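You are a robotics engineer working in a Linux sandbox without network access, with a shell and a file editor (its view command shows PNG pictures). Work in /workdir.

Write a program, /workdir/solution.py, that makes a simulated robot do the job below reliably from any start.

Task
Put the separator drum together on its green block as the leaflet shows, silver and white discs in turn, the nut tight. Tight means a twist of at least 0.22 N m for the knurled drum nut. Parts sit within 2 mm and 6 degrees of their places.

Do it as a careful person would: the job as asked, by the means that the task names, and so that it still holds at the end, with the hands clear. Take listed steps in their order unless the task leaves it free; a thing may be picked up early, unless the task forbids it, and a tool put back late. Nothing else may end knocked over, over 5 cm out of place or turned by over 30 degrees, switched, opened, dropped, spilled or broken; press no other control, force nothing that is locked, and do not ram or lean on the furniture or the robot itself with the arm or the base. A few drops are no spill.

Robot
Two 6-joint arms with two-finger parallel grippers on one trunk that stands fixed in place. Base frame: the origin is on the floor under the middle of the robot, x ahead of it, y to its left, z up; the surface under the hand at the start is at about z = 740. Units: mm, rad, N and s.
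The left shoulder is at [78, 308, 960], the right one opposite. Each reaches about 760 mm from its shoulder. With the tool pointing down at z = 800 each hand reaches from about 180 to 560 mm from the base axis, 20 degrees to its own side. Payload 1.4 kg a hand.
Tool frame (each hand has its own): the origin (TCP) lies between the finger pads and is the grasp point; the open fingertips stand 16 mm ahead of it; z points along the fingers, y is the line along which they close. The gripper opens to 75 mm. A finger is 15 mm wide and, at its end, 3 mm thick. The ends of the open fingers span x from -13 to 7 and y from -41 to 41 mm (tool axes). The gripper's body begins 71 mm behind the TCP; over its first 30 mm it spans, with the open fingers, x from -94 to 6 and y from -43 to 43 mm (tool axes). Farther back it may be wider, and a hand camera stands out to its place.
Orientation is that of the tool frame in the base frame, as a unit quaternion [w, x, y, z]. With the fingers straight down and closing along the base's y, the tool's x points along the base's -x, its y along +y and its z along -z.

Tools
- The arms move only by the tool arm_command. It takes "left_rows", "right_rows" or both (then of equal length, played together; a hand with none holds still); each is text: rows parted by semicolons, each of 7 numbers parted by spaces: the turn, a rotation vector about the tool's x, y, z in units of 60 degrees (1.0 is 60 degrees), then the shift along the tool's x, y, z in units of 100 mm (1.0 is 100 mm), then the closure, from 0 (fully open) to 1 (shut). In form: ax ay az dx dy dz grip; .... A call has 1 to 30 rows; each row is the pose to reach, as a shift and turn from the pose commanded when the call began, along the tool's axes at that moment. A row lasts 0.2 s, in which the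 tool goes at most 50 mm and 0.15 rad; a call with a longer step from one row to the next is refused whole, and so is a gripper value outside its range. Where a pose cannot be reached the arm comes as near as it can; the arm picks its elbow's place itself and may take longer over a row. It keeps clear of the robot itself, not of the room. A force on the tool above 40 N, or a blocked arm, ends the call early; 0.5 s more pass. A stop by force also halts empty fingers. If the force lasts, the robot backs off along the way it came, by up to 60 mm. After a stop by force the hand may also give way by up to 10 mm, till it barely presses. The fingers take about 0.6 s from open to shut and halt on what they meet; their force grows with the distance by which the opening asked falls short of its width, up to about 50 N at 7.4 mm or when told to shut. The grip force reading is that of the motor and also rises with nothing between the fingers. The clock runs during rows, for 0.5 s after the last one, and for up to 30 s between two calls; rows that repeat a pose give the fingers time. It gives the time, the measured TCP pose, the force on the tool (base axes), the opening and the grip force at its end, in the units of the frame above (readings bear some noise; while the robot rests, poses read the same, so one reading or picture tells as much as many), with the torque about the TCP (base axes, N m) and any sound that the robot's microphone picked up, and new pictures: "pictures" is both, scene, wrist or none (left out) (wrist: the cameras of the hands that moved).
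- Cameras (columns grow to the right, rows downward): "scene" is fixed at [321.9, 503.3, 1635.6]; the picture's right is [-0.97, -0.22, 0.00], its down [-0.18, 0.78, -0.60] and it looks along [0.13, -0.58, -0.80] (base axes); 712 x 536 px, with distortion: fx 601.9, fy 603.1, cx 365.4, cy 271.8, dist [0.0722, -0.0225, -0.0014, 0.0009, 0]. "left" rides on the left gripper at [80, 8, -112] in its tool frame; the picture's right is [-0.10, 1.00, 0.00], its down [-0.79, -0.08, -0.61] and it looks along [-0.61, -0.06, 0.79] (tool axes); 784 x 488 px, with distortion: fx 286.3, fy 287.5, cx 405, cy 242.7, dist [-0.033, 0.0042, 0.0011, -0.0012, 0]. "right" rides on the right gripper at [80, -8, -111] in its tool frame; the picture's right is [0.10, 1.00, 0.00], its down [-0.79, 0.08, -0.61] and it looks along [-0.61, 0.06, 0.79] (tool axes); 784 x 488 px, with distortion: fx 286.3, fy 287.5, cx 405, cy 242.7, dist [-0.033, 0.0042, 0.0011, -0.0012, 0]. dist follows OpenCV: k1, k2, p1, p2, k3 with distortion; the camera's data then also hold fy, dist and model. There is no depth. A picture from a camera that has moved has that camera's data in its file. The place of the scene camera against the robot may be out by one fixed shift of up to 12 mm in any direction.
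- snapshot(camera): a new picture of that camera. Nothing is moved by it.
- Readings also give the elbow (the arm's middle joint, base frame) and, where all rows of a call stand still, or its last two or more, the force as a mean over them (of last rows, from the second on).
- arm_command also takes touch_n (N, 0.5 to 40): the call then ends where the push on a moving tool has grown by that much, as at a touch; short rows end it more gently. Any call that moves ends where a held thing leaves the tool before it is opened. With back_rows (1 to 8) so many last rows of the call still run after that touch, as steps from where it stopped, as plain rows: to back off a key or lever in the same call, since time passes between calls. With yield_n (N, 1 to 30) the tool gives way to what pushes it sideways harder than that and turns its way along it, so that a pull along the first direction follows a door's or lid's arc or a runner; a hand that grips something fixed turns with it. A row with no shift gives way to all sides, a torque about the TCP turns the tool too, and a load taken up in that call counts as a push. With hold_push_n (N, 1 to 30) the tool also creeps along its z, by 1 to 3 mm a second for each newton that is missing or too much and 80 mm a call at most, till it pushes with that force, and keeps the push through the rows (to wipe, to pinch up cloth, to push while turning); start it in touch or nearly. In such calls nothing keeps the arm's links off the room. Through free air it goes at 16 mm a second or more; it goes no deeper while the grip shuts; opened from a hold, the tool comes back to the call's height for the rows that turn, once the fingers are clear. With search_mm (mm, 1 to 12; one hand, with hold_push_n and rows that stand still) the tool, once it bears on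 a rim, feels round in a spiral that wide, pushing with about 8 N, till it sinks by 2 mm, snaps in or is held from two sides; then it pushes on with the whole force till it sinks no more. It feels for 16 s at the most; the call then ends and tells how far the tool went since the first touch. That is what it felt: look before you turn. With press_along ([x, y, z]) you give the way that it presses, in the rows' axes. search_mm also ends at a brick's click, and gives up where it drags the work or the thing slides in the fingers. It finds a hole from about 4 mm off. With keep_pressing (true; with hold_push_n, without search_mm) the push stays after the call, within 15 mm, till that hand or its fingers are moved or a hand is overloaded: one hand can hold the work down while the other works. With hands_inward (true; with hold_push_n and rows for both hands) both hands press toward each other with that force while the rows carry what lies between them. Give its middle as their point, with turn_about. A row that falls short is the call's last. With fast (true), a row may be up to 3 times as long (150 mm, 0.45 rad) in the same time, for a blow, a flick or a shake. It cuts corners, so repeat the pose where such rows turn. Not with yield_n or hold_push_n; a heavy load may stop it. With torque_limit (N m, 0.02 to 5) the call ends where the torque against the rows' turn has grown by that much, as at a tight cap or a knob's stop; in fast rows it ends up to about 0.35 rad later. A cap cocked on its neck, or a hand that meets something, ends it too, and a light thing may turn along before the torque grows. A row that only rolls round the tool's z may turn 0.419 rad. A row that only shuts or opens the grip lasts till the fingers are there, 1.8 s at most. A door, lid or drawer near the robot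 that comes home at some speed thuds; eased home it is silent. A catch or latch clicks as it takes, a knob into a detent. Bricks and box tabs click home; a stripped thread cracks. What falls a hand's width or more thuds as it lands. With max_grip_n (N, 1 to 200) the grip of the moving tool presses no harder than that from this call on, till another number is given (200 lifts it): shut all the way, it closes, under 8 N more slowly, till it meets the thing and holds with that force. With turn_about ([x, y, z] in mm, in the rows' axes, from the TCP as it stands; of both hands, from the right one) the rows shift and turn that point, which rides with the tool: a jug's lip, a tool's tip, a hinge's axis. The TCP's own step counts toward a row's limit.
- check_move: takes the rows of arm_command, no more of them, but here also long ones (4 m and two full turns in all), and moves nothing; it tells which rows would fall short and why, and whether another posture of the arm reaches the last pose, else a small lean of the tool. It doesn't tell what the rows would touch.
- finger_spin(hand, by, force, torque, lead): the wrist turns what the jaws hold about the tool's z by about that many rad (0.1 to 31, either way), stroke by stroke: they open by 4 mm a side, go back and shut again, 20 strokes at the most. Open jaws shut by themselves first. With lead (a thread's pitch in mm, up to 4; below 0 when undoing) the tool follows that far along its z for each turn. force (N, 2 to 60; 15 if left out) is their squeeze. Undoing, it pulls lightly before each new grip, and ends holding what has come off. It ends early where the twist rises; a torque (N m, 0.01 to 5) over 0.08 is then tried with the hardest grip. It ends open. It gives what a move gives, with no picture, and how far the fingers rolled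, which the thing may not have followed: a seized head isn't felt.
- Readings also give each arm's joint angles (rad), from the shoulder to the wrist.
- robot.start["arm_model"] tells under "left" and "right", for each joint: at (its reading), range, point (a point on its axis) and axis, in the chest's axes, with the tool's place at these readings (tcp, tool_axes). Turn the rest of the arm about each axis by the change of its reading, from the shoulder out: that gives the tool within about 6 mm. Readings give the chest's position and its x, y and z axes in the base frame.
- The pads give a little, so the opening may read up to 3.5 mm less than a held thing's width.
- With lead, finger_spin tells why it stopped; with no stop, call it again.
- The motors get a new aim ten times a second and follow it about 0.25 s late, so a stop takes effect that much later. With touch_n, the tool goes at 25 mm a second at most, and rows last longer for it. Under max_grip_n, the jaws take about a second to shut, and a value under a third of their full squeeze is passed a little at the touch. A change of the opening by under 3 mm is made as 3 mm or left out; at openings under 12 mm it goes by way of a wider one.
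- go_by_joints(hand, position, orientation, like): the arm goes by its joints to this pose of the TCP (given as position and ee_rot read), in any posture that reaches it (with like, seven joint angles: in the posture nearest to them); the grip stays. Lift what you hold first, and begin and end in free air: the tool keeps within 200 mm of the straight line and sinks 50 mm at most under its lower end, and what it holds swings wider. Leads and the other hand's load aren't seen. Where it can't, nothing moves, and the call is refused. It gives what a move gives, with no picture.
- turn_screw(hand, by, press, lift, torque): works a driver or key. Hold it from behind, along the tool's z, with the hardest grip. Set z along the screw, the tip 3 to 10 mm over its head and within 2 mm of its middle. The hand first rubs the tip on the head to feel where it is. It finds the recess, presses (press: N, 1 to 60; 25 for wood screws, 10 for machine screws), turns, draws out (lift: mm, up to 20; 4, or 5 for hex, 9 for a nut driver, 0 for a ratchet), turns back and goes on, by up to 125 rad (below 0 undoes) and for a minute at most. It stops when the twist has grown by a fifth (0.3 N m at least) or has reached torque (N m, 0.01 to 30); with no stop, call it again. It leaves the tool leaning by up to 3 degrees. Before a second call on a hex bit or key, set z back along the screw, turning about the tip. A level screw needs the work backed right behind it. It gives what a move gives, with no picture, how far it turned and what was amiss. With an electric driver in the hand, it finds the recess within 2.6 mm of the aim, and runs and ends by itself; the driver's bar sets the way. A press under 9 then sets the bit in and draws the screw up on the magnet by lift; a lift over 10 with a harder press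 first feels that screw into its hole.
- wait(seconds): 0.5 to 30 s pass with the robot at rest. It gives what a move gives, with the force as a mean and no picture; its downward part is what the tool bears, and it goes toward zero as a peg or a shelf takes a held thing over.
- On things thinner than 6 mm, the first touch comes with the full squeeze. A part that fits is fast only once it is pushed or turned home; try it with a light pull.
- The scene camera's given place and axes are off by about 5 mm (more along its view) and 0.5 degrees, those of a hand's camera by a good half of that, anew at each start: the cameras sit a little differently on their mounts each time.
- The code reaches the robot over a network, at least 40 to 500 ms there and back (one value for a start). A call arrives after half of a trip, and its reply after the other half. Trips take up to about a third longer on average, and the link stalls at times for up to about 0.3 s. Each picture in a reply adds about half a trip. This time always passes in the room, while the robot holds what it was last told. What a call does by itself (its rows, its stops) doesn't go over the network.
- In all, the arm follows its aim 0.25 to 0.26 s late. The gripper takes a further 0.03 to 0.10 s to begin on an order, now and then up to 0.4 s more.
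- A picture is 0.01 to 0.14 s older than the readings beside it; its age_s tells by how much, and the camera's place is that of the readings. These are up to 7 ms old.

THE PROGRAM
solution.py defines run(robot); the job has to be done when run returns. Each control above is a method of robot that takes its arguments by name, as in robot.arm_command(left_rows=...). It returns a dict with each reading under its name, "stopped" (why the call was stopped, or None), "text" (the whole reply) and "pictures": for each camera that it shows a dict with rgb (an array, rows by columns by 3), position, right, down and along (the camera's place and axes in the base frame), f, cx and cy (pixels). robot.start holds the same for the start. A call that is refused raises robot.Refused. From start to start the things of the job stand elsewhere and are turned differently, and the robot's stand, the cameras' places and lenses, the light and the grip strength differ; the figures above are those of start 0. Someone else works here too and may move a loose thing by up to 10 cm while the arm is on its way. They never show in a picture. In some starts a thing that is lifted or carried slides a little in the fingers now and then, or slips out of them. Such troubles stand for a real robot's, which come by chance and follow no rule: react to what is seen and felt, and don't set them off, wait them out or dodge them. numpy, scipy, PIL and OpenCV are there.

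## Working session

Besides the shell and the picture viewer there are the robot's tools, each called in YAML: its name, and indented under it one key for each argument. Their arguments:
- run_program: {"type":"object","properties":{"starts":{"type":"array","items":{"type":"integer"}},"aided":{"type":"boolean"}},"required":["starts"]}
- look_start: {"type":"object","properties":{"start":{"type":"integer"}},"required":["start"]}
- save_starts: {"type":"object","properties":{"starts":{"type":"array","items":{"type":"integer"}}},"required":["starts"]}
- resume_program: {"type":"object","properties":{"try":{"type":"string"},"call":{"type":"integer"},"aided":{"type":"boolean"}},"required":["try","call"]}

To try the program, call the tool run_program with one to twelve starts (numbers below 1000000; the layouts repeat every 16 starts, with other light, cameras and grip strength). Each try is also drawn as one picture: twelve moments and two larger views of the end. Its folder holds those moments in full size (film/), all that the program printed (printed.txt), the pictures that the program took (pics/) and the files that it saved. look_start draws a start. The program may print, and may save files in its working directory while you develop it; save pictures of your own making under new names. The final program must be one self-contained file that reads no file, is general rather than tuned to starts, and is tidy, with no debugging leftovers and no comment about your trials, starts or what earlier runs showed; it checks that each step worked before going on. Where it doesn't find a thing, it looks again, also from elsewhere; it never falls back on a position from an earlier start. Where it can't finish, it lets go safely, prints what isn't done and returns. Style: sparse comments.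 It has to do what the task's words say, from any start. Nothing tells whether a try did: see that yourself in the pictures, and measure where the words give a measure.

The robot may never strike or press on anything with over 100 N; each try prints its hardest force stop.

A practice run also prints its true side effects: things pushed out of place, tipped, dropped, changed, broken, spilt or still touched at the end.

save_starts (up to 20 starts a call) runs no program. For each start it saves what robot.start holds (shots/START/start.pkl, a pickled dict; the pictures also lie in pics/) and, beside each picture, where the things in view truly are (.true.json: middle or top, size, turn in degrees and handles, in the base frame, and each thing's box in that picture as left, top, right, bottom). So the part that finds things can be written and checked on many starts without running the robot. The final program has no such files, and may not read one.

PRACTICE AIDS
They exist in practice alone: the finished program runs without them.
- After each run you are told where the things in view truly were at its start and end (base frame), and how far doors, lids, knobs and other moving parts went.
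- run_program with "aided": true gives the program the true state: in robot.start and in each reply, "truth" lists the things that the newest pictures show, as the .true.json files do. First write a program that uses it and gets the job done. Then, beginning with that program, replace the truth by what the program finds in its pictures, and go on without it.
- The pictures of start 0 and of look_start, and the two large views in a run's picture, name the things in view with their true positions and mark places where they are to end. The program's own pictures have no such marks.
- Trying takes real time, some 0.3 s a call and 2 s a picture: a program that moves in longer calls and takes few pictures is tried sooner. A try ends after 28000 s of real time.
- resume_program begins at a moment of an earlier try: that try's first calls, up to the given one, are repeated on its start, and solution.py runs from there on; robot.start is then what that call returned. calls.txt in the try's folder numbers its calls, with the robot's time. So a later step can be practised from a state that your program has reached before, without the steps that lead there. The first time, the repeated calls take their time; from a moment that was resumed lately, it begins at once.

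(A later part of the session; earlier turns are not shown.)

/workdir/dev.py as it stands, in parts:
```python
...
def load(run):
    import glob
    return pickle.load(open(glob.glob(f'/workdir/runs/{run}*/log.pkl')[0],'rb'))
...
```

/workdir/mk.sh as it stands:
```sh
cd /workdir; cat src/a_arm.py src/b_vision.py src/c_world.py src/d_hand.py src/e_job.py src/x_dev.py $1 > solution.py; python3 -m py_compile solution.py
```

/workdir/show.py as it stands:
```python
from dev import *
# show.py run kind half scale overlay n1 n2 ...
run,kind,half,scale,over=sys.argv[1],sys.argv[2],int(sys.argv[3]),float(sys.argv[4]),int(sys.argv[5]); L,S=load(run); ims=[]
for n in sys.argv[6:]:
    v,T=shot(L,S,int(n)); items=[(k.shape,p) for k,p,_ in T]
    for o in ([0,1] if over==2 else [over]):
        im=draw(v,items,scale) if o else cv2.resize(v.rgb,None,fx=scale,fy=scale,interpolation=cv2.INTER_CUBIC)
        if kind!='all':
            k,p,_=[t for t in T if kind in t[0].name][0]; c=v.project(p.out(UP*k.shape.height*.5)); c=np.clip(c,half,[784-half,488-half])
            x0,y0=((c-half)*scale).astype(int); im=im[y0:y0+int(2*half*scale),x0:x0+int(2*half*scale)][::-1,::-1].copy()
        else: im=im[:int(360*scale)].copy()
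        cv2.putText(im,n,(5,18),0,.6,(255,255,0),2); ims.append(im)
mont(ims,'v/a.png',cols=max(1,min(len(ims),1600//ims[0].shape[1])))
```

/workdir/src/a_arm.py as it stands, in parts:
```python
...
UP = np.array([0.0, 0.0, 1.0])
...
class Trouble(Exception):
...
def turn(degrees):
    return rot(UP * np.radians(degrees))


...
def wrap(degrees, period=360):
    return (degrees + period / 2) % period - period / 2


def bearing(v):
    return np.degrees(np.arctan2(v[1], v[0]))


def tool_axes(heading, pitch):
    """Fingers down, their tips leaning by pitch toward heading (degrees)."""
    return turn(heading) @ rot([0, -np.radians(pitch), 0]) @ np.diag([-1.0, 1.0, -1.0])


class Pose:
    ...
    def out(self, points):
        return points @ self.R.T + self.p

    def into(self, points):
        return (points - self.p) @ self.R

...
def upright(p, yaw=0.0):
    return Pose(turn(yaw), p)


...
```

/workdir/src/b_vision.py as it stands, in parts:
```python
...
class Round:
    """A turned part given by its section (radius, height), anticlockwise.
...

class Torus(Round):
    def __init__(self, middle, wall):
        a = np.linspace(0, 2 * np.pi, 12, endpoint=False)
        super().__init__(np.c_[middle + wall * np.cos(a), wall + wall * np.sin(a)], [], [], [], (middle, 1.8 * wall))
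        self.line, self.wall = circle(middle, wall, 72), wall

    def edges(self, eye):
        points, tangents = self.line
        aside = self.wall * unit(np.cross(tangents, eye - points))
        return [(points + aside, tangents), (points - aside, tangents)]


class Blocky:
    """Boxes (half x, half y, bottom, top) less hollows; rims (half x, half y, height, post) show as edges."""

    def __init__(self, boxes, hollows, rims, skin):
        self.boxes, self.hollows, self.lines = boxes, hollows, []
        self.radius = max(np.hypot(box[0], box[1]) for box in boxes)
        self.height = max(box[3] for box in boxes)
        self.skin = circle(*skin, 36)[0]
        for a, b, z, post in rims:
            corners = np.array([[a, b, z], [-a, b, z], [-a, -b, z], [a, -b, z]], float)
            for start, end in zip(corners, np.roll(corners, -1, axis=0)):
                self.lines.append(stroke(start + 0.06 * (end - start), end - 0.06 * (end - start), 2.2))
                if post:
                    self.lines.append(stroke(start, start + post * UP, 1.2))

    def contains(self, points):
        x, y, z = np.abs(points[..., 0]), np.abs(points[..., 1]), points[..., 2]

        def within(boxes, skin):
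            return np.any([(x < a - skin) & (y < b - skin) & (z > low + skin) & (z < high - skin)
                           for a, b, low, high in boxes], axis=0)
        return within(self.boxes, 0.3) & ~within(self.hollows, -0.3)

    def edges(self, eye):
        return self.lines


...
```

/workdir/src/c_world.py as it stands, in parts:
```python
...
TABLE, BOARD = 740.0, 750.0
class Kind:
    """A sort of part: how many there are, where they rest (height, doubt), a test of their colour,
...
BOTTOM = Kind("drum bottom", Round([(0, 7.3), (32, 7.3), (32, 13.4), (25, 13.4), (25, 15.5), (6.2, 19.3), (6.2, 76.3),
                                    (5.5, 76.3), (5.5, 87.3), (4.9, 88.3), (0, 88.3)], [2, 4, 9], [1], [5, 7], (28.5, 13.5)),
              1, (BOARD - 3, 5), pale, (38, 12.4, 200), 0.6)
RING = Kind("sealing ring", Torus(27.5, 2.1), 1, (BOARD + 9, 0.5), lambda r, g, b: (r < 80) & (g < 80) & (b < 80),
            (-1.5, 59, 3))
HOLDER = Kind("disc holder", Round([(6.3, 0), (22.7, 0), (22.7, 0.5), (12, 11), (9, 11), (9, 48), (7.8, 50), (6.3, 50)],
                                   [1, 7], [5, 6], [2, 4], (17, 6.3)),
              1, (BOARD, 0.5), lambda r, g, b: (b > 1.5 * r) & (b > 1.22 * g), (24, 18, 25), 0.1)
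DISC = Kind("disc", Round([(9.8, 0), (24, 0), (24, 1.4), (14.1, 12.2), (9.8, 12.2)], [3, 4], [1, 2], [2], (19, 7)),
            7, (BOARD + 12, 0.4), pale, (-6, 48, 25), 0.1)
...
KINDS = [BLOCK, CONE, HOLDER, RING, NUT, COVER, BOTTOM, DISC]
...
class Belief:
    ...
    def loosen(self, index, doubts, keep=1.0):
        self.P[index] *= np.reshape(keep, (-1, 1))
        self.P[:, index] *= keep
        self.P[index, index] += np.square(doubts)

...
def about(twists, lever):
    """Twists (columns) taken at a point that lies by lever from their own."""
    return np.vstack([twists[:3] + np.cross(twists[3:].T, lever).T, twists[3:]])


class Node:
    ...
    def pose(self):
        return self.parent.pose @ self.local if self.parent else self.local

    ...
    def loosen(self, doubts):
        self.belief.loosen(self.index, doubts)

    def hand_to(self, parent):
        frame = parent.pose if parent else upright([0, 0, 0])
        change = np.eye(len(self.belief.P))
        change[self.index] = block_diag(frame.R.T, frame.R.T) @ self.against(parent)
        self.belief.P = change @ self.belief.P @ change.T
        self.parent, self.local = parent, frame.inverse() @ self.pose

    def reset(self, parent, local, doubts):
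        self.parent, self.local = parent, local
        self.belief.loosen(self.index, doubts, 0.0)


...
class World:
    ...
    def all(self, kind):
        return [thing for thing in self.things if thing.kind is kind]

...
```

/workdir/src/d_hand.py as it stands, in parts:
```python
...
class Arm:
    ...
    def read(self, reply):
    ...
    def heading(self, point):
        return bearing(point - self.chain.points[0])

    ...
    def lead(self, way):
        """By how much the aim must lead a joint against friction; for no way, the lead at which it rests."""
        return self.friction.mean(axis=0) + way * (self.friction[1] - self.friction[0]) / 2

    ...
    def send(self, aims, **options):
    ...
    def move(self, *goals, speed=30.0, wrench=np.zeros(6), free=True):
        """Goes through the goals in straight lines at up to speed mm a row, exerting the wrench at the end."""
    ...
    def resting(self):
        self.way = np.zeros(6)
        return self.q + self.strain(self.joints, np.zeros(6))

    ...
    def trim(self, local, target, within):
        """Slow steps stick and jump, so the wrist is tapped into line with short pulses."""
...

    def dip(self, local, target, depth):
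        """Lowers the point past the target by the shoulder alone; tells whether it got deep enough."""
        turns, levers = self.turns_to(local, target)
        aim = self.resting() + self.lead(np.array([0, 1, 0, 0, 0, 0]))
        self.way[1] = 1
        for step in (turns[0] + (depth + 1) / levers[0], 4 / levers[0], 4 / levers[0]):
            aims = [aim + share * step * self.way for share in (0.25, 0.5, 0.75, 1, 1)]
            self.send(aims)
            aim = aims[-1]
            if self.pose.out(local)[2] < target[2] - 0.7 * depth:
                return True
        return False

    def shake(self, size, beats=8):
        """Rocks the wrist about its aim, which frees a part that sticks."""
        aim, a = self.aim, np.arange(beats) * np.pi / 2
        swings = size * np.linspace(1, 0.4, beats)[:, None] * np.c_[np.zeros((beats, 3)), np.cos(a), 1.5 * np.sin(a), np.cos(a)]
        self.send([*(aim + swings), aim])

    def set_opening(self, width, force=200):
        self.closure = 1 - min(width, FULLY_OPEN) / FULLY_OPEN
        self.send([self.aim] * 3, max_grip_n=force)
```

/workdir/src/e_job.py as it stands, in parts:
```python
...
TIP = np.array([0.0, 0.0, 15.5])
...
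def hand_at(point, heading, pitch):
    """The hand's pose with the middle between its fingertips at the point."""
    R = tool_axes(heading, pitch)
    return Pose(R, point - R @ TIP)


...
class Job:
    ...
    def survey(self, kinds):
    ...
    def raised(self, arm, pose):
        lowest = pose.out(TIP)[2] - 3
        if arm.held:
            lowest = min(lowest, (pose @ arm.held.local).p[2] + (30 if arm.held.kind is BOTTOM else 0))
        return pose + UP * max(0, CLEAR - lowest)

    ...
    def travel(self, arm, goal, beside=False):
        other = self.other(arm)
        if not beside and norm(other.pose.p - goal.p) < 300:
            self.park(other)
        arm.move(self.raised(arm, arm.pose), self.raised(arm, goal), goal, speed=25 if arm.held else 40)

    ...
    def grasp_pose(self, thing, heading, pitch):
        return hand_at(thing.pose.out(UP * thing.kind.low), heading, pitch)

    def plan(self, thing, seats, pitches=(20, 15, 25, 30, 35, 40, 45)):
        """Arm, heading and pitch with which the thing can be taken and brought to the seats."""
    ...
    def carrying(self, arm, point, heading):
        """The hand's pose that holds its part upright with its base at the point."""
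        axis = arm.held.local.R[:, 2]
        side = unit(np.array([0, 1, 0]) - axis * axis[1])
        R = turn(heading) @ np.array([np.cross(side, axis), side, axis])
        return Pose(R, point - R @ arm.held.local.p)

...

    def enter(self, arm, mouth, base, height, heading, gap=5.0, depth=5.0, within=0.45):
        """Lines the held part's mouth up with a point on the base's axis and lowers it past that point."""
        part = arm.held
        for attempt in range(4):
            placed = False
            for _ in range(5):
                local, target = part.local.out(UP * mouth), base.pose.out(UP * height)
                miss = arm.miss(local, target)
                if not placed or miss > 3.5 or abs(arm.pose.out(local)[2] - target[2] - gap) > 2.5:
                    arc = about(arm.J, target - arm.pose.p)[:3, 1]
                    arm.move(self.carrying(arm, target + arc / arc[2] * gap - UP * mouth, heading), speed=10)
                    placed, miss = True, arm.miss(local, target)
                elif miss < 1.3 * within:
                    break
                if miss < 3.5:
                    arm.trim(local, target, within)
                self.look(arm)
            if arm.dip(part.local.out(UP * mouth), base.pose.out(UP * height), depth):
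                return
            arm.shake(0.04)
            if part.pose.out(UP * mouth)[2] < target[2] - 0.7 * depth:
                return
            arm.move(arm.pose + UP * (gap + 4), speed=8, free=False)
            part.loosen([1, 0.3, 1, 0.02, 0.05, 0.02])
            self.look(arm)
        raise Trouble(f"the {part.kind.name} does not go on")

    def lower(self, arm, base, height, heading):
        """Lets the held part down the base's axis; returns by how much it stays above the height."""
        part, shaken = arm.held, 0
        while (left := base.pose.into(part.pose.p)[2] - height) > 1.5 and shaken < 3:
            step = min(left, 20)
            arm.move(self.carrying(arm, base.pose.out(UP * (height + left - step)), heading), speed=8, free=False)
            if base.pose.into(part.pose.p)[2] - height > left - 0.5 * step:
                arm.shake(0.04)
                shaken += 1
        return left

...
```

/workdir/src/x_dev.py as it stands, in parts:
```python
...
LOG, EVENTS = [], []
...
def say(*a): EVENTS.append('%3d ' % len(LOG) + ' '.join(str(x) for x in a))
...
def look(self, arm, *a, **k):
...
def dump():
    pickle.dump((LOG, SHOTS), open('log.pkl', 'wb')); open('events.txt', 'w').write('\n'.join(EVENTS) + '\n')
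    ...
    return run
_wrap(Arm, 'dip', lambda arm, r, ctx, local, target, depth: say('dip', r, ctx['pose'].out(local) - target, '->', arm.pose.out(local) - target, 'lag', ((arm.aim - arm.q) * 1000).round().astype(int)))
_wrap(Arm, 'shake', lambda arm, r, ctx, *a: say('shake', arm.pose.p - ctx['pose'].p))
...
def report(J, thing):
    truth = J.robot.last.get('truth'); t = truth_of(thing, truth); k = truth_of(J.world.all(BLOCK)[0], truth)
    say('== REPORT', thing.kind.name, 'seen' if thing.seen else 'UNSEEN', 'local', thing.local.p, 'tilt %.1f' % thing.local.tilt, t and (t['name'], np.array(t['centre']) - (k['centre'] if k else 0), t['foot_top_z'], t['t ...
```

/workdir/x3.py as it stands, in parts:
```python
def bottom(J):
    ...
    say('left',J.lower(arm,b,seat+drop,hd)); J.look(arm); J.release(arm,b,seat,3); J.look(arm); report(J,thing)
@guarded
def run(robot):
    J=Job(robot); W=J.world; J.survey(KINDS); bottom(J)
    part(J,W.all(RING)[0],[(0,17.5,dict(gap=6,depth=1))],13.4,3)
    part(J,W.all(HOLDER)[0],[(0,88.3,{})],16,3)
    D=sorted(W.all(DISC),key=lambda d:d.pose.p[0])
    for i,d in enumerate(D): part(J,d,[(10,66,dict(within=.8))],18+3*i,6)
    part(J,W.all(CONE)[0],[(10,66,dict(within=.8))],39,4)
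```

```bash
cd /workdir && python3 - <<'E'
import re
s=open('src/b_vision.py').read()
a=s.index('class Torus'); b=s.index('class Blocky'); s=s[:a]+s[b:]
open('src/b_vision.py','w').write(s)
s=open('src/c_world.py').read()
s=s.replace('''RING = Kind("sealing ring", Torus(27.5, 2.1), 1, (BOARD + 9, 0.5), lambda r, g, b: (r < 80) & (g < 80) & (b < 80),
            (-1.5, 59, 3))''','''RING = Kind("sealing ring", Round([(29.5, 4), (25.5, 4), (25.5, 0), (29.5, 0), (29.5, 4)], [0, 1], [2, 3], [3], (27.5, 4.1)),
            1, (BOARD + 9, 0.5), lambda r, g, b: (r < 80) & (g < 80) & (b < 80), (-1.5, 59, 3))''')
open('src/c_world.py','w').write(s)
E
cat >> src/x_dev.py <<'E'
import io, os
_GLOBAL = {k: v for k, v in list(globals().items()) if isinstance(v, (type, Kind)) and getattr(v, '__module__', '') == Job.__module__}
class _P(pickle.Pickler):
    def persistent_id(s, o):
        if isinstance(o, Spy): return 'robot'
        if isinstance(o, Round) or isinstance(o, Blocky):
            for k, v in _GLOBAL.items():
                if isinstance(v, Kind) and v.shape is o: return 'shape:' + k
        for k, v in _GLOBAL.items():
            if v is o: return k
def checkpoint(J):
    n = BASE[0] + len(LOG) - 1; f = io.BytesIO(); _P(f).dump(J); open('ck%d.pkl' % n, 'wb').write(f.getvalue()); say('CHECKPOINT call', n)
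BASE = [0]
def restore(robot, path):
    class U(pickle.Unpickler):
        def persistent_load(s, k): return robot if k == 'robot' else _GLOBAL[k[6:]].shape if k.startswith('shape:') else _GLOBAL[k]
    BASE[0] = int(path.split('ck')[-1][:-4])
    return U(open('/workdir/runs/' + path, 'rb')).load()
E
cat > x4.py <<'E'
exec_=None
E
python3 - <<'E'
s=open('/workdir/x3.py').read()
s=s[:s.index('@guarded')]
open('/workdir/x3lib.py','w').write(s)
open('/workdir/x4.py','w').write(s+'''@guarded
def run(robot):
    J=Job(robot); W=J.world; J.survey(KINDS); checkpoint(J); bottom(J); checkpoint(J)
    say(os.path.exists('/workdir/runs/010_start0/log.pkl'), os.getcwd())
    t=W.all(RING)[0]; b=W.all(BOTTOM)[0]
    arm,h,p=J.plan(t,[b.pose.p+UP*13,b.pose.p+UP*112])
    J.travel(arm,J.grasp_pose(t,h,p)+UP*38); arm.set_opening(75); J.look(arm)
    arm.move(J.grasp_pose(t,h,p)+UP*12,speed=12); J.look(arm)
    arm.move(J.grasp_pose(t,h,p)-0 if 0 else J.grasp_pose(t,h,p)+UP*-1.5,speed=6); J.look(arm); checkpoint(J)
    for w in (63,59,56,53,50):
        arm.set_opening(w); J.look(arm)
    arm.set_opening(75); J.look(arm)
''')
E
sh mk.sh x4.py
```

```text
(no output)
```

run_program:
  starts: [0]
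  aided: true

```text
start 0: the program ran to its end; ended at 94 s after 53 calls; force stops 0; side effects: none; picture: runs/011_start0/film.png
truly, at the start (base frame, mm): green drum block middle [454.0, -79.0, 752.0], turned -158.0 degrees; drum bottom middle [556.0, -270.0, 794.0], turned -19.0 degrees; rubber sealing ring middle [431.0, -356.0, 761.0], turned 1.0 degrees; disc holder middle [525.0, -354.0, 775.0], turned 1.0 degrees; silver disc middle [377.0, 134.0, 768.0], turned 2.0 degrees; white disc middle [380.0, 54.0, 768.0], turned 2.0 degrees; silver disc middle [449.0, 216.0, 768.0], turned 2.0 degrees; white disc middle [525.0, 139.0, 768.0], turned 2.0 degrees; silver disc middle [528.0, 59.0, 768.0], turned 2.0 degrees; white disc middle [454.0, 57.0, 768.0], turned 2.0 degrees; silver disc middle [375.0, 214.0, 768.0], turned 2.0 degrees; red dividing cone middle [451.0, 136.0, 773.0], turned 2.0 degrees; drum cover middle [391.0, -261.0, 779.0], turned -64.0 degrees; knurled drum nut middle [484.0, -293.0, 756.0], turned 1.0 degrees; white drying board middle [472.0, -295.0, 749.0], turned 1.0 degrees; noodle machine crank middle [574.0, 644.0, 927.0], turned to 0.0 degrees (shut 0.0, open 360.0)
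truly, at the end (base frame, mm): green drum block middle [454.0, -79.0, 752.0], turned -158.0 degrees; drum bottom middle [453.0, -79.0, 800.0], turned 20.0 degrees; rubber sealing ring middle [431.0, -356.0, 761.0], turned 2.0 degrees; disc holder middle [525.0, -353.0, 775.0], turned 1.0 degrees; silver disc middle [377.0, 134.0, 768.0], turned 2.0 degrees; white disc middle [380.0, 54.0, 768.0], turned 2.0 degrees; silver disc middle [449.0, 216.0, 768.0], turned 2.0 degrees; white disc middle [525.0, 139.0, 768.0], turned 2.0 degrees; silver disc middle [528.0, 59.0, 768.0], turned 2.0 degrees; white disc middle [454.0, 57.0, 768.0], turned 2.0 degrees; silver disc middle [375.0, 214.0, 768.0], turned 2.0 degrees; red dividing cone middle [451.0, 136.0, 773.0], turned 2.0 degrees; drum cover middle [392.0, -260.0, 779.0], turned -64.0 degrees; knurled drum nut middle [484.0, -292.0, 756.0], turned 1.0 degrees; white drying board middle [472.0, -294.0, 749.0], turned 1.0 degrees; peg board middle [451.0, 136.0, 760.0], turned 2.0 degrees
truly, parts that move: noodle machine crank turns from 0 (shut) to 360 (open) degrees: 0 at the start, 0 to 0 on the way, 0 at the end
```

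```bash
cd /workdir && cut -c1-230 runs/011_start0/events.txt | tail -28; ls runs/011_start0
```

```text
 32 shake [ 0.4  0.1 -5.4]
 32 left 0.14828600751296506
 33 grip r (28.4,) 28.0 0.1 shift [0.1 0.  0. ]
 34 move r t66 [450.5 -84.6 884.5] d [ 0.   0.  76.3] err [-0.6 -0.2  1.   0.1  0.1  0.1] lag [ -1 -29 -22  14   0   2] {'speed': 15}
 35 look r jump [0.1 0.1 0.4] blo51/2 bot56/0 dis58/0 dis42/0 con45/5 dis46/0 dis41/0 dis49/0 dis53/1 dis58/0
 35 == REPORT drum bottom seen local [ 0.   0.4 16.9] tilt 0.4 ('drum bottom', array([-1.,  0., 48.]), [756.0, 845.0], 0, 20.0, [64.0, 64.0, 89.0])
 35 CHECKPOINT call 34
 35 True /workdir/runs/011_start0
 36 move r t72 [ 427.4 -355.3  810.1] d [ -22.5 -270.7  -75.8] err [-1.5 -0.2 -1.6  0.2  0.  -0.1] lag [-7 24  6 -9 14 13] {'speed': 40}
 37 grip r (75,) 74.8 0.1 shift [-0.1 -0.1 -0.1]
 38 look r jump [0.8 1.2 1.5] hol74/3 rin78/1 cov51/7
 39 move r t77 [ 427.9 -355.5  784.2] d [  1.2  -1.  -25.7] err [ 0.  -0.8 -0.7 -0.1  0.  -0.2] lag [  7  20  11 -12  11 -18] {'speed': 12}
 40 look r jump [-0.4  0.1 -0.8] hol72/3 rin79/1 nut50/2 cov50/3
 41 move r t80 [ 427.9 -355.5  770.9] d [  0.3   0.6 -11.8] err [-0.3  0.5 -0.5  0.1 -0.  -0. ] lag [  6  21   9 -10 -14 -18] {'speed': 6}
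 42 look r jump [ 0.2 -0.1  0. ] hol73/4 rin79/0 nut52/1 cov56/2
 42 CHECKPOINT call 41
 43 grip r (63,) 62.9 0.1 shift [-0.3  0.6 -0.7]
 44 look r jump [-0.1  0.2 -0.2] hol71/2 rin77/1 nut52/2 cov55/2
 45 grip r (59,) 58.9 0.8 shift [-0. -0. -0.]
 46 look r jump [-0.2 -0.3  0. ] hol72/6 rin77/16 nut48/4 cov54/18
 47 grip r (56,) 55.2 0.6 shift [-0.2  0.2 -0.2]
 48 look r jump [-0.3 -1.1  0.1] hol74/1 rin52/8 nut51/2 cov56/18
 49 grip r (53,) 52.9 3.4 shift [-0.2 -0.2 -0.2]
 50 look r jump [-0.1 -0.6  0.1] hol76/0 rin49/3 nut53/1 cov56/7
 51 grip r (50,) 51.7 13.8 shift [-0.1 -0.6 -0. ]
 52 look r jump [-0.   0.4  0.3] hol76/4 rin47/3 nut53/5 cov54/2
 53 grip r (75,) 74.6 0.1 shift [ 0.  -0.2  0. ]
 54 look r jump [ 0.1  0.2 -0. ] hol75/1 nut55/1 cov54/1
calls.txt
ck34.pkl
ck4.pkl
ck41.pkl
events.txt
film
film.png
log.pkl
pics
printed.txt
solution.py
```

```bash
cd /workdir && python3 show.py 011 ring 100 2.6 0 42 46 48 50 52 54
```

```text
(no output)
```

View /workdir/v/a.png

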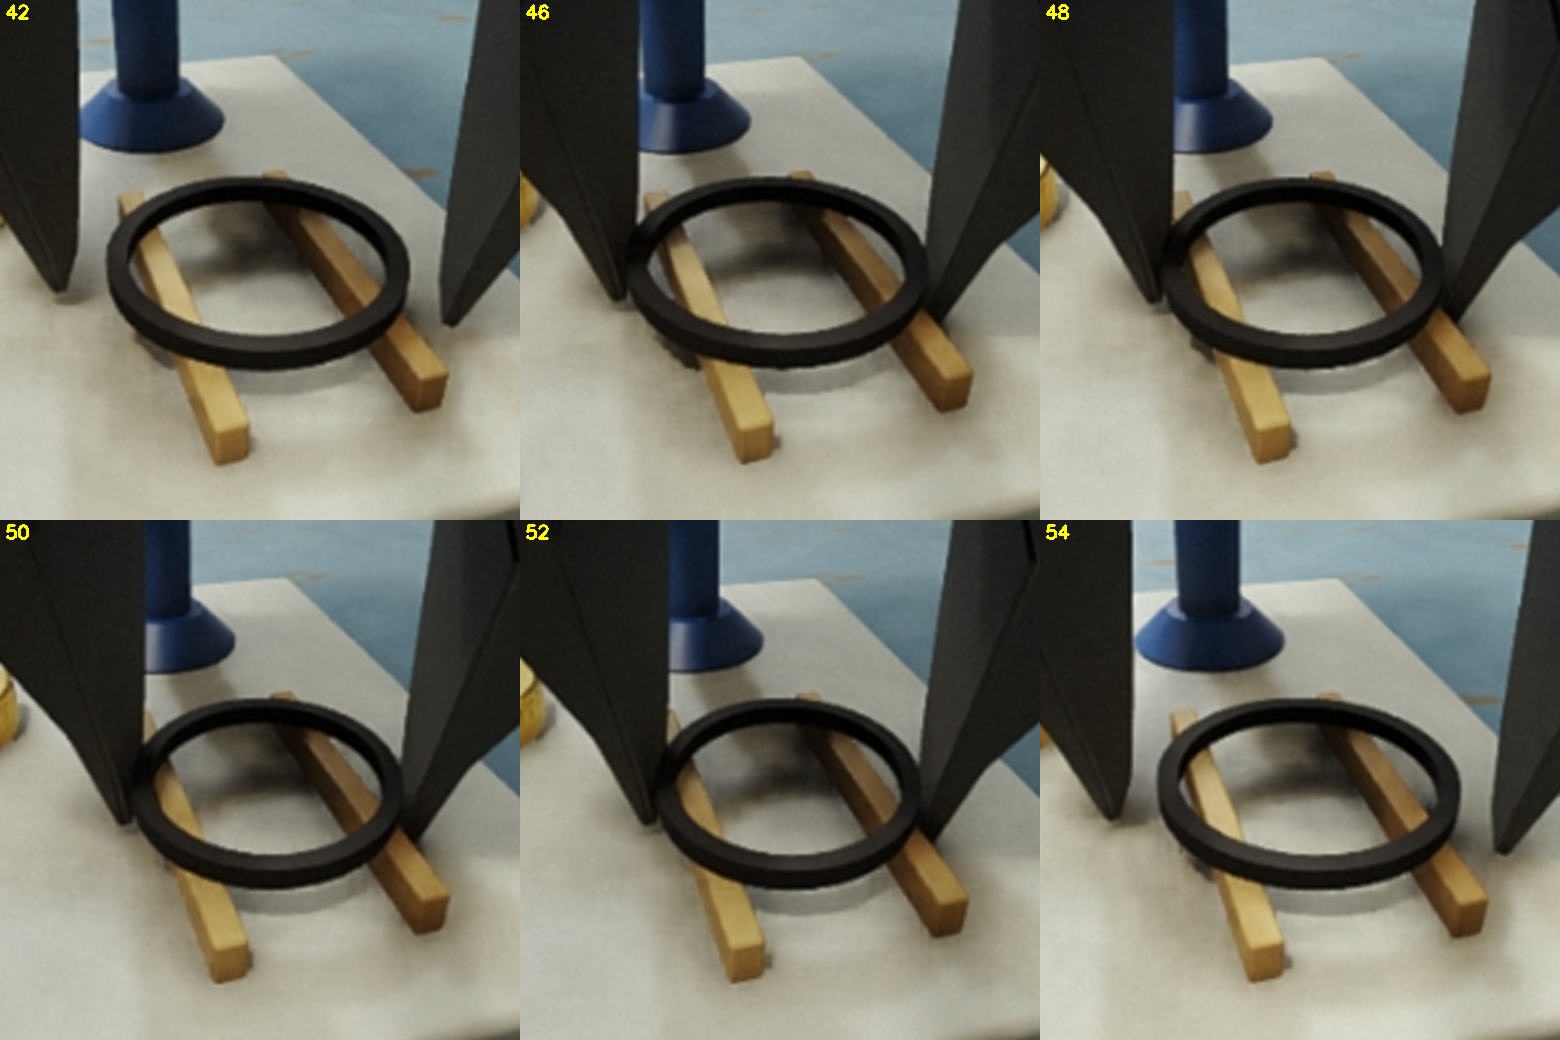

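```bash
cd /workdir && cp x3lib.py x4.py && cat >> x4.py <<'E'
@guarded
def run(robot):
    J=restore(robot,'011_start0/ck34.pkl'); W=J.world
    t=W.all(RING)[0]; b=W.all(BOTTOM)[0]; arm=J.arms['right']; h=arm.heading(t.pose.p); p=15
    def G(): return hand_at(t.pose.p+turn(h)@[0,-27.5,1.2],h,p)
    J.travel(arm,G()+UP*38); arm.set_opening(16); J.look(arm)
    arm.move(G()+UP*10,speed=12); J.look(arm)
    arm.move(G(),speed=6); J.look(arm)
    arm.set_opening(0,20); t.hand_to(arm); t.loosen([1,1,1,.03,.05,.03]); arm.held=t; J.look(arm)
    arm.move(arm.pose+UP*30,speed=8,free=False); J.look(arm)
    hd=arm.heading(b.pose.p)
    J.travel(arm,J.carrying(arm,b.pose.p+UP*112,hd)); J.look(arm)
    arm.move(J.carrying(arm,b.pose.p+UP*30,hd),speed=12); J.look(arm); checkpoint(J)
    J.enter(arm,0,b,15.5,hd,gap=4,depth=0); J.look(arm); say(b.pose.into(t.pose.p))
    arm.set_opening(12); arm.held=None; t.reset(b,upright(UP*13.4),[1.5,1.5,1.5,.04,.04,.001]); J.look(arm); report(J,t)
    arm.move(arm.pose+UP*25,speed=8); J.look(arm); report(J,t); checkpoint(J)
E
sh mk.sh x4.py
```

```text
(no output)
```

resume_program:
  try: "011_start0"
  call: 34
  aided: true

```text
start 0: the program ran to its end; ended at 134 s after 47 calls; force stops 0; side effects: none; picture: runs/012_start0/film.png
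truly, at the start (base frame, mm): green drum block middle [454.0, -79.0, 752.0], turned -158.0 degrees; drum bottom middle [556.0, -270.0, 794.0], turned -19.0 degrees; rubber sealing ring middle [431.0, -356.0, 761.0], turned 1.0 degrees; disc holder middle [525.0, -354.0, 775.0], turned 1.0 degrees; silver disc middle [377.0, 134.0, 768.0], turned 2.0 degrees; white disc middle [380.0, 54.0, 768.0], turned 2.0 degrees; silver disc middle [449.0, 216.0, 768.0], turned 2.0 degrees; white disc middle [525.0, 139.0, 768.0], turned 2.0 degrees; silver disc middle [528.0, 59.0, 768.0], turned 2.0 degrees; white disc middle [454.0, 57.0, 768.0], turned 2.0 degrees; silver disc middle [375.0, 214.0, 768.0], turned 2.0 degrees; red dividing cone middle [451.0, 136.0, 773.0], turned 2.0 degrees; drum cover middle [391.0, -261.0, 779.0], turned -64.0 degrees; knurled drum nut middle [484.0, -293.0, 756.0], turned 1.0 degrees; white drying board middle [472.0, -295.0, 749.0], turned 1.0 degrees; noodle machine crank middle [574.0, 644.0, 927.0], turned to 0.0 degrees (shut 0.0, open 360.0)
truly, at the end (base frame, mm): green drum block middle [454.0, -79.0, 752.0], turned -158.0 degrees; drum bottom middle [454.0, -78.0, 800.0], turned 22.0 degrees; rubber sealing ring middle [455.0, -81.0, 774.0], turned 41.0 degrees; silver disc middle [377.0, 134.0, 768.0], turned 2.0 degrees; white disc middle [380.0, 54.0, 768.0], turned 2.0 degrees; silver disc middle [449.0, 216.0, 768.0], turned 2.0 degrees; white disc middle [525.0, 139.0, 768.0], turned 2.0 degrees; silver disc middle [528.0, 59.0, 768.0], turned 2.0 degrees; white disc middle [454.0, 57.0, 768.0], turned 2.0 degrees; silver disc middle [375.0, 214.0, 768.0], turned 2.0 degrees; red dividing cone middle [451.0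, 136.0, 773.0], turned 2.0 degrees; drum cover middle [391.0, -261.0, 779.0], turned -64.0 degrees; knurled drum nut middle [484.0, -293.0, 756.0], turned 1.0 degrees; white drying board middle [472.0, -295.0, 749.0], turned 1.0 degrees; peg board middle [451.0, 136.0, 760.0], turned 2.0 degrees; drum leaflet middle [755.0, -73.0, 873.0], turned -98.0 degrees
truly, parts that move: noodle machine crank turns from 0 (shut) to 360 (open) degrees: 0 at the start, 0 to 0 on the way, 0 at the end
```

```bash
cd /workdir && cut -c1-200 runs/012_start0/events.txt; ls runs/012_start0
```

```text
  2 move r t71 [ 424.1 -384.   813.2] d [ -25.8 -299.4  -72.7] err [-1.2 -3.1 -0.2 -0.1 -0.2 -0.4] lag [-1 24  6 -8 10 16] {'speed': 40}
  3 grip r (16,) 16.0 0.0 shift [-0.7 -0.2 -1.5]
  4 look r jump [0.4 0.8 0.2] rin76/0 nut53/3 cov48/4
  5 move r t75 [ 424.7 -383.9  785.4] d [  2.1   2.6 -26.3] err [ 0.3 -1.1 -1.  -0.1 -0.   0. ] lag [  8  18  11  -9  11 -14] {'speed': 12}
  6 look r jump [0.4 0.4 0.2] rin76/0 nut54/3 cov50/1
  7 move r t78 [ 424.7 -384.   775.5] d [-0.6  0.7 -9. ] err [-0.4 -1.1  1.4 -0.1  0.1 -0.1] lag [  8  23  13 -17  10  15] {'speed': 6}
  8 look r jump [0.  0.3 0.1] rin77/1 nut55/4 cov49/0
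  9 grip r (0, 20) 3.4 18.0 shift [ 0.6  3.9 -0.1]
 10 look r jump [0.3 0.7 0.4] rin77/9 nut51/4 cov50/11
 10   held sealing ring seen local [ 1.2 27.4 17.7] at [ 432.9 -353.4  760.1] tilt 0.9 open 3.4 true tilt 1 err [ 0.8 -0.2  0.4]
 11 move r t84 [ 425.3 -380.2  807.2] d [ 0.  0. 30.] err [ 0.9 -0.3  0.8 -0.1  0.2  0. ] lag [  5 -33 -13   8  11  15] {'speed': 8, 'free': False}
 12 look r jump [ 0.4 -0.7  0.5] rin77/1 nut60/1 cov49/1
 12   held sealing ring seen local [ 1.1 27.5 17.7] at [ 434.3 -354.4  791.2] tilt 0.7 open 3.4 true tilt 1 err [ 1.2 -0.2  0.5]
 13 move r t90 [ 465.3 -105.4  886.2] d [ 38.7 275.8  77.7] err [-1.1 -1.2 -0.3  0.   0.3  0.3] lag [  8  25 -26  16 -12 -11] {'speed': 25}
 14 look r jump [ 0.1 -0.7 -0.6] blo57/1 rin78/1 bot52/0 dis59/1 dis40/0 con47/2 dis52/0 dis43/0 dis53/0 dis58/0 dis60/3
 14   held sealing ring seen local [ 1.1 27.5 17.6] at [453.9 -81.8 867.6] tilt 0.4 open 3.4 true tilt 0 err [ 1.9  0.6 -0.1]
 15 move r t95 [ 465.2 -105.6  804.3] d [  0.9   1.6 -81. ] err [0.5 2.1 0.9 0.4 0.2 0.1] lag [  6  20  21 -20 -12  13] {'speed': 12}
 16 look r jump [-0.3  0.4 -0.2] blo53/3 rin73/1 bot48/0 dis50/0 dis38/0 con44/2 dis42/0 dis43/1 dis45/0 dis54/1 dis52/2
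 16   held sealing ring seen local [ 1.  27.6 17.6] at [455.1 -77.5 787.7] tilt 0.6 open 3.4 true tilt 1 err [ 1.1 -0.1 -0. ]
 16 CHECKPOINT call 49
 17 move r t97 [ 466.8 -104.8  793.7] d [  1.3  -1.6 -11.3] err [ 1.4 -0.2  2.4 -0.1 -0.4 -0.2] lag [ -7  26  16 -16   6  13] {'speed': 10}
 21 trim 0.97 -> 0.41 in 4
 22 look r jump [ 0.7 -0.4  0.2] blo50/4 rin76/1 bot49/0 dis52/1 dis40/0 con46/2 dis44/0 dis42/0 dis54/0 dis51/2
 22   held sealing ring seen local [ 1.1 27.6 17.5] at [458.6 -79.3 778.7] tilt 0.5 open 3.4 true tilt 0 err [ 0.6  0.  -0. ]
 23 move r t104 [ 466.9 -104.7  793.7] d [-1.8  0.2 -2.6] err [ 2.1  0.   2.7  0.1 -0.4 -0.2] lag [  9  27 -20  15 -18 -15] {'speed': 10}
 25 trim 1.37 -> 0.27 in 2
 26 look r jump [ 0.2 -0.1 -0.1] blo52/5 rin76/0 bot51/0 dis51/1 dis41/0 con46/1 dis41/0 dis43/0 dis54/0 dis52/2
 26   held sealing ring seen local [ 1.1 27.6 17.5] at [458.  -78.9 779. ] tilt 0.3 open 3.4 true tilt 0 err [1.1 0.4 0.2]
 27 move r t108 [ 466.9 -104.5  793.7] d [-1.3 -0.  -2.8] err [ 0.7 -2.4 -0.5 -0.5 -0.3 -0.2] lag [  9  25  10 -12   2 -13] {'speed': 10}
 32 trim 2.69 -> 0.28 in 5
 33 look r jump [ 0.2 -0.8 -0.1] blo54/2 rin73/1 bot46/10 dis50/1 dis37/0 con44/0 dis38/0 dis41/0 dis53/0 dis52/2
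 33   held sealing ring seen local [ 1.1 27.6 17.4] at [456.4 -80.  775.6] tilt 0.3 open 3.4 true tilt 0 err [ 0.4  0.3 -0.2]
 38 trim 0.94 -> 0.39 in 5
 39 look r jump [0.1 0.1 0.2] blo53/2 rin69/0 bot43/10 dis49/0 dis38/0 con44/2 dis39/0 dis42/0 dis52/0 dis51/2
 39   held sealing ring seen local [ 1.1 27.6 17.4] at [456.6 -79.3 776.1] tilt 0.7 open 3.4 true tilt 1 err [ 0.6 -0.1 -0.7]
 42 dip False [1.5 0.4 3.9] -> [ 0.4 -0.6  0.1] lag [ 1 40 -4  1 -4  0]
 43 shake [ 0.2  0.1 -0.3]
 44 look r jump [ 0.3 -0.8 -0. ] blo58/5 rin70/7 bot40/20 dis52/0 dis35/0 con42/3 dis41/0 dis43/0 dis53/1 dis53/3
 44   held sealing ring seen local [ 1.  27.6 17.2] at [456.1 -81.  772.3] tilt 1.1 open 3.4 true tilt 1 err [ 1.1  0.2 -0.6]
 44 [-0.1 -1.8 15.4]
 45 grip r (12,) 12.3 0.0 shift [ 1.8 -3.   0.1]
 46 look r jump [ 0.8 -1.  -0.1] blo50/15 rin66/7 bot36/21 dis52/1 dis36/0 con45/1 dis39/0 dis40/0 dis49/0 dis53/1
 46 == REPORT sealing ring seen local [ 0. -3. 15.] tilt 3.0 ('rubber sealing ring', array([ 1., -2., 23.]), [771.0, 779.0], 3, 42.0, [59.0, 59.0, 4.0])
 47 move r t133 [ 469.  -110.6  814.4] d [ 0.  0. 25.] err [-0.6 -0.2 -1.2 -0.3  0.4  0. ] lag [  4 -38 -15   6  -6   1] {'speed': 8}
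 48 look r jump [-0.1  0.   0.4] blo51/7 rin68/5 bot55/13 dis52/0 dis40/0 con44/2 dis41/1 dis46/0 dis53/1 dis55/0
 48 == REPORT sealing ring seen local [-0.7 -3.3 15.5] tilt 3.4 ('rubber sealing ring', array([ 1., -2., 22.]), [769.0, 779.0], 4, 41.0, [59.0, 59.0, 4.0])
 48 CHECKPOINT call 81
calls.txt
ck49.pkl
ck81.pkl
events.txt
film
film.png
log.pkl
pics
printed.txt
solution.py
```

```bash
cd /workdir && python3 show.py 012 bottom 120 2.2 2 26 39 48
```

```text
(no output)
```

View /workdir/v/a.png

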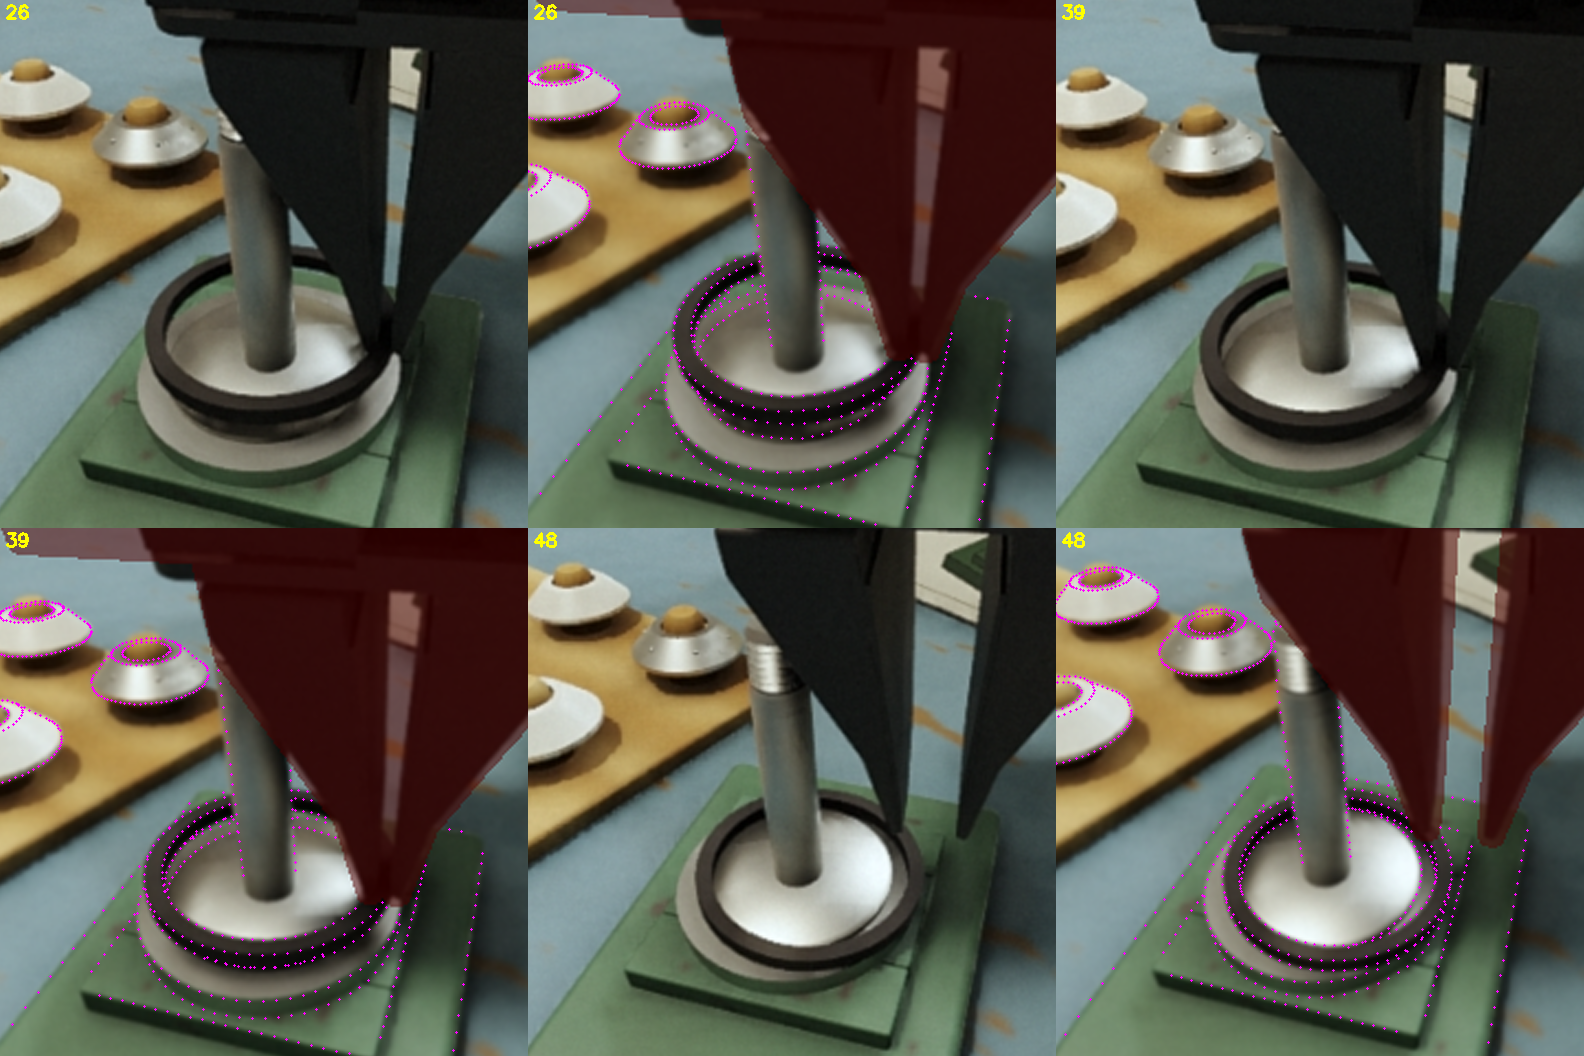

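```bash
cd /workdir && python3 - <<'E'
s=open('src/d_hand.py').read()
a=s.index('    def dip('); b=s.index('    def shake(')
s=s[:a]+'''    def dip(self, local, height, slack):
        """Lowers a point of the hand to the height by the shoulder alone; tells whether it came within the slack."""
        lever = -about(self.J, self.pose.R @ local)[2, 1]
        shoulder = np.array([0, 1, 0, 0, 0, 0])
        aim = self.resting() + self.lead(shoulder) - shoulder * max(0, 2 - slack) / lever
        self.way, most = 1.0 * shoulder, np.inf
        for _ in range(4):
            left = self.pose.out(local)[2] - height
            if left > slack:
                aims = [aim + share * shoulder * min(left, most) / lever for share in (0.25, 0.5, 0.75, 1, 1)]
                self.send(aims)
                aim, most = aims[-1], 3.0
        return self.pose.out(local)[2] - height <= slack

'''+s[b:]
open('src/d_hand.py','w').write(s)
s=open('src/e_job.py').read()
a=s.index('    def enter('); b=s.index('    def lower(')
s=s[:a]+'''    def line_up(self, arm, pose_at, local, target, within, gap=5.0):
        """Hovers so that the shoulder alone would bring a point of the hand to the target; all three are functions."""
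        placed = False
        for _ in range(5):
            miss = arm.miss(local(), target())
            if not placed or miss > 3.5 or not -3 < arm.pose.out(local())[2] - target()[2] - gap < 6:
                arc = about(arm.J, target() - arm.pose.p)[:3, 1]
                arm.move(pose_at(target() + arc / arc[2] * gap), speed=10)
                placed, miss = True, arm.miss(local(), target())
            elif miss < 1.3 * within:
                break
            if miss < 3.5:
                arm.trim(local(), target(), within)
            self.look(arm)

    def enter(self, arm, mouth, base, height, heading, gap=5.0, depth=5.0, within=0.45):
        """Lines the held part's mouth up with a point on the base's axis and lowers it past that point."""
        part = arm.held
        for attempt in range(4):
            self.line_up(arm, lambda point: self.carrying(arm, point - UP * mouth, heading),
                         lambda: part.local.out(UP * mouth), lambda: base.pose.out(UP * height), within, gap)
            level = base.pose.out(UP * height)[2] - depth
            if arm.dip(part.local.out(UP * mouth), level - 1, 2.5):
                return
            arm.shake(0.04)
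            if part.pose.out(UP * mouth)[2] < level + 1.5:
                return
            arm.move(arm.pose + UP * (gap + 4), speed=8, free=False)
            part.loosen([1, 0.3, 1, 0.02, 0.05, 0.02])
            base.loosen([0.7, 0.7, 0.1, 0.01, 0.01, 0])
            self.look(arm)
        raise Trouble(f"the {part.kind.name} does not go on")

'''+s[b:]
open('src/e_job.py','w').write(s)
s=open('src/x_dev.py').read()
s=s.replace("""lambda arm, r, ctx, local, target, depth: say('dip', r, ctx['pose'].out(local) - target, '->', arm.pose.out(local) - target,""","""lambda arm, r, ctx, local, z, slack: say('dip', r, '%.1f -> %.1f' % (ctx['pose'].out(local)[2] - z, arm.pose.out(local)[2] - z), arm.pose.out(local) - ctx['pose'].out(local),""")
open('src/x_dev.py','w').write(s)
E
cat >> x3lib.py <<'E'
def nudge(J,arm,t,b):
    off=(t.pose.p-b.pose.p)*[1,1,0]; hd=arm.heading(b.pose.p)
    hd+=np.clip(wrap(bearing(off)+90-hd,180),-40,40); side=turn(hd)@[0,1,0]; side*=np.sign(side@off); p=25
    corner=TIP+[6.5,0,0]
    tgt=lambda: b.pose.out(UP*14.6)-3.5*side-turn(hd)@[3,0,0]
    R=tool_axes(hd,p)
    arm.move(arm.pose+UP*10,Pose(R,tgt()+UP*25-R@corner),speed=10); arm.set_opening(75)
    J.line_up(arm,lambda pt: Pose(R,pt-R@corner),lambda: corner,tgt,0.8,7)
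    arm.dip(corner,tgt()[2],0.6); arm.set_opening(64); t.loosen([1.5,1.5,1,.03,.03,0]); b.loosen([.7,.7,.1,.005,.005,0]); J.look(arm); arm.set_opening(75); J.look(arm); report(J,t)
    arm.move(J.raised(arm,arm.pose),speed=15)
E
cp x3lib.py x4.py && cat >> x4.py <<'E'
@guarded
def run(robot):
    J=restore(robot,'012_start0/ck81.pkl'); W=J.world
    t=W.all(RING)[0]; b=W.all(BOTTOM)[0]; arm=J.arms['right']; b.loosen([1,1,.2,.02,.02,0])
    nudge(J,arm,t,b); checkpoint(J)
    part(J,W.all(HOLDER)[0],[(0,88.3,{})],16,3); checkpoint(J)
    D=sorted(W.all(DISC),key=lambda d:d.pose.p[0])
    for i,d in enumerate(D[:2]): part(J,d,[(10,66,dict(within=.8))],18+3*i,6); checkpoint(J)
E
sh mk.sh x4.py
```

```text
(no output)
```

resume_program:
  try: "012_start0"
  call: 81
  aided: true

```text
start 0: the program ran to its end; ended at 318 s after 105 calls; force stops 0; side effects: none; picture: runs/013_start0/film.png
truly, at the start (base frame, mm): green drum block middle [454.0, -79.0, 752.0], turned -158.0 degrees; drum bottom middle [556.0, -270.0, 794.0], turned -19.0 degrees; rubber sealing ring middle [431.0, -356.0, 761.0], turned 1.0 degrees; disc holder middle [525.0, -354.0, 775.0], turned 1.0 degrees; silver disc middle [377.0, 134.0, 768.0], turned 2.0 degrees; white disc middle [380.0, 54.0, 768.0], turned 2.0 degrees; silver disc middle [449.0, 216.0, 768.0], turned 2.0 degrees; white disc middle [525.0, 139.0, 768.0], turned 2.0 degrees; silver disc middle [528.0, 59.0, 768.0], turned 2.0 degrees; white disc middle [454.0, 57.0, 768.0], turned 2.0 degrees; silver disc middle [375.0, 214.0, 768.0], turned 2.0 degrees; red dividing cone middle [451.0, 136.0, 773.0], turned 2.0 degrees; drum cover middle [391.0, -261.0, 779.0], turned -64.0 degrees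; knurled drum nut middle [484.0, -293.0, 756.0], turned 1.0 degrees; white drying board middle [472.0, -295.0, 749.0], turned 1.0 degrees; noodle machine crank middle [574.0, 644.0, 927.0], turned to 0.0 degrees (shut 0.0, open 360.0)
truly, at the end (base frame, mm): green drum block middle [454.0, -79.0, 752.0], turned -158.0 degrees; drum bottom middle [437.0, 6.0, 773.0], turned 16.0 degrees; rubber sealing ring middle [427.0, 15.0, 755.0], turned -28.0 degrees; disc holder middle [452.0, -79.0, 789.0], turned 38.0 degrees; silver disc middle [452.0, -78.0, 777.0], turned -16.0 degrees; white disc middle [380.0, 54.0, 768.0], turned 2.0 degrees; silver disc middle [449.0, 216.0, 768.0], turned 2.0 degrees; white disc middle [525.0, 139.0, 768.0], turned 2.0 degrees; silver disc middle [528.0, 59.0, 768.0], turned 2.0 degrees; white disc middle [454.0, 57.0, 768.0], turned 1.0 degrees; silver disc middle [452.0, -79.0, 773.0], turned -24.0 degrees; red dividing cone middle [451.0, 136.0, 773.0], turned 2.0 degrees; drum cover middle [391.0, -261.0, 779.0], turned -64.0 degrees; knurled drum nut middle [484.0, -293.0, 756.0], turned 1.0 degrees; peg board middle [451.0, 136.0, 760.0], turned 2.0 degrees; white drying board middle [472.0, -295.0, 749.0], turned 1.0 degrees
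truly, parts that move: noodle machine crank turns from 0 (shut) to 360 (open) degrees: 0 at the start, 0 to 0 on the way, 0 at the end
```

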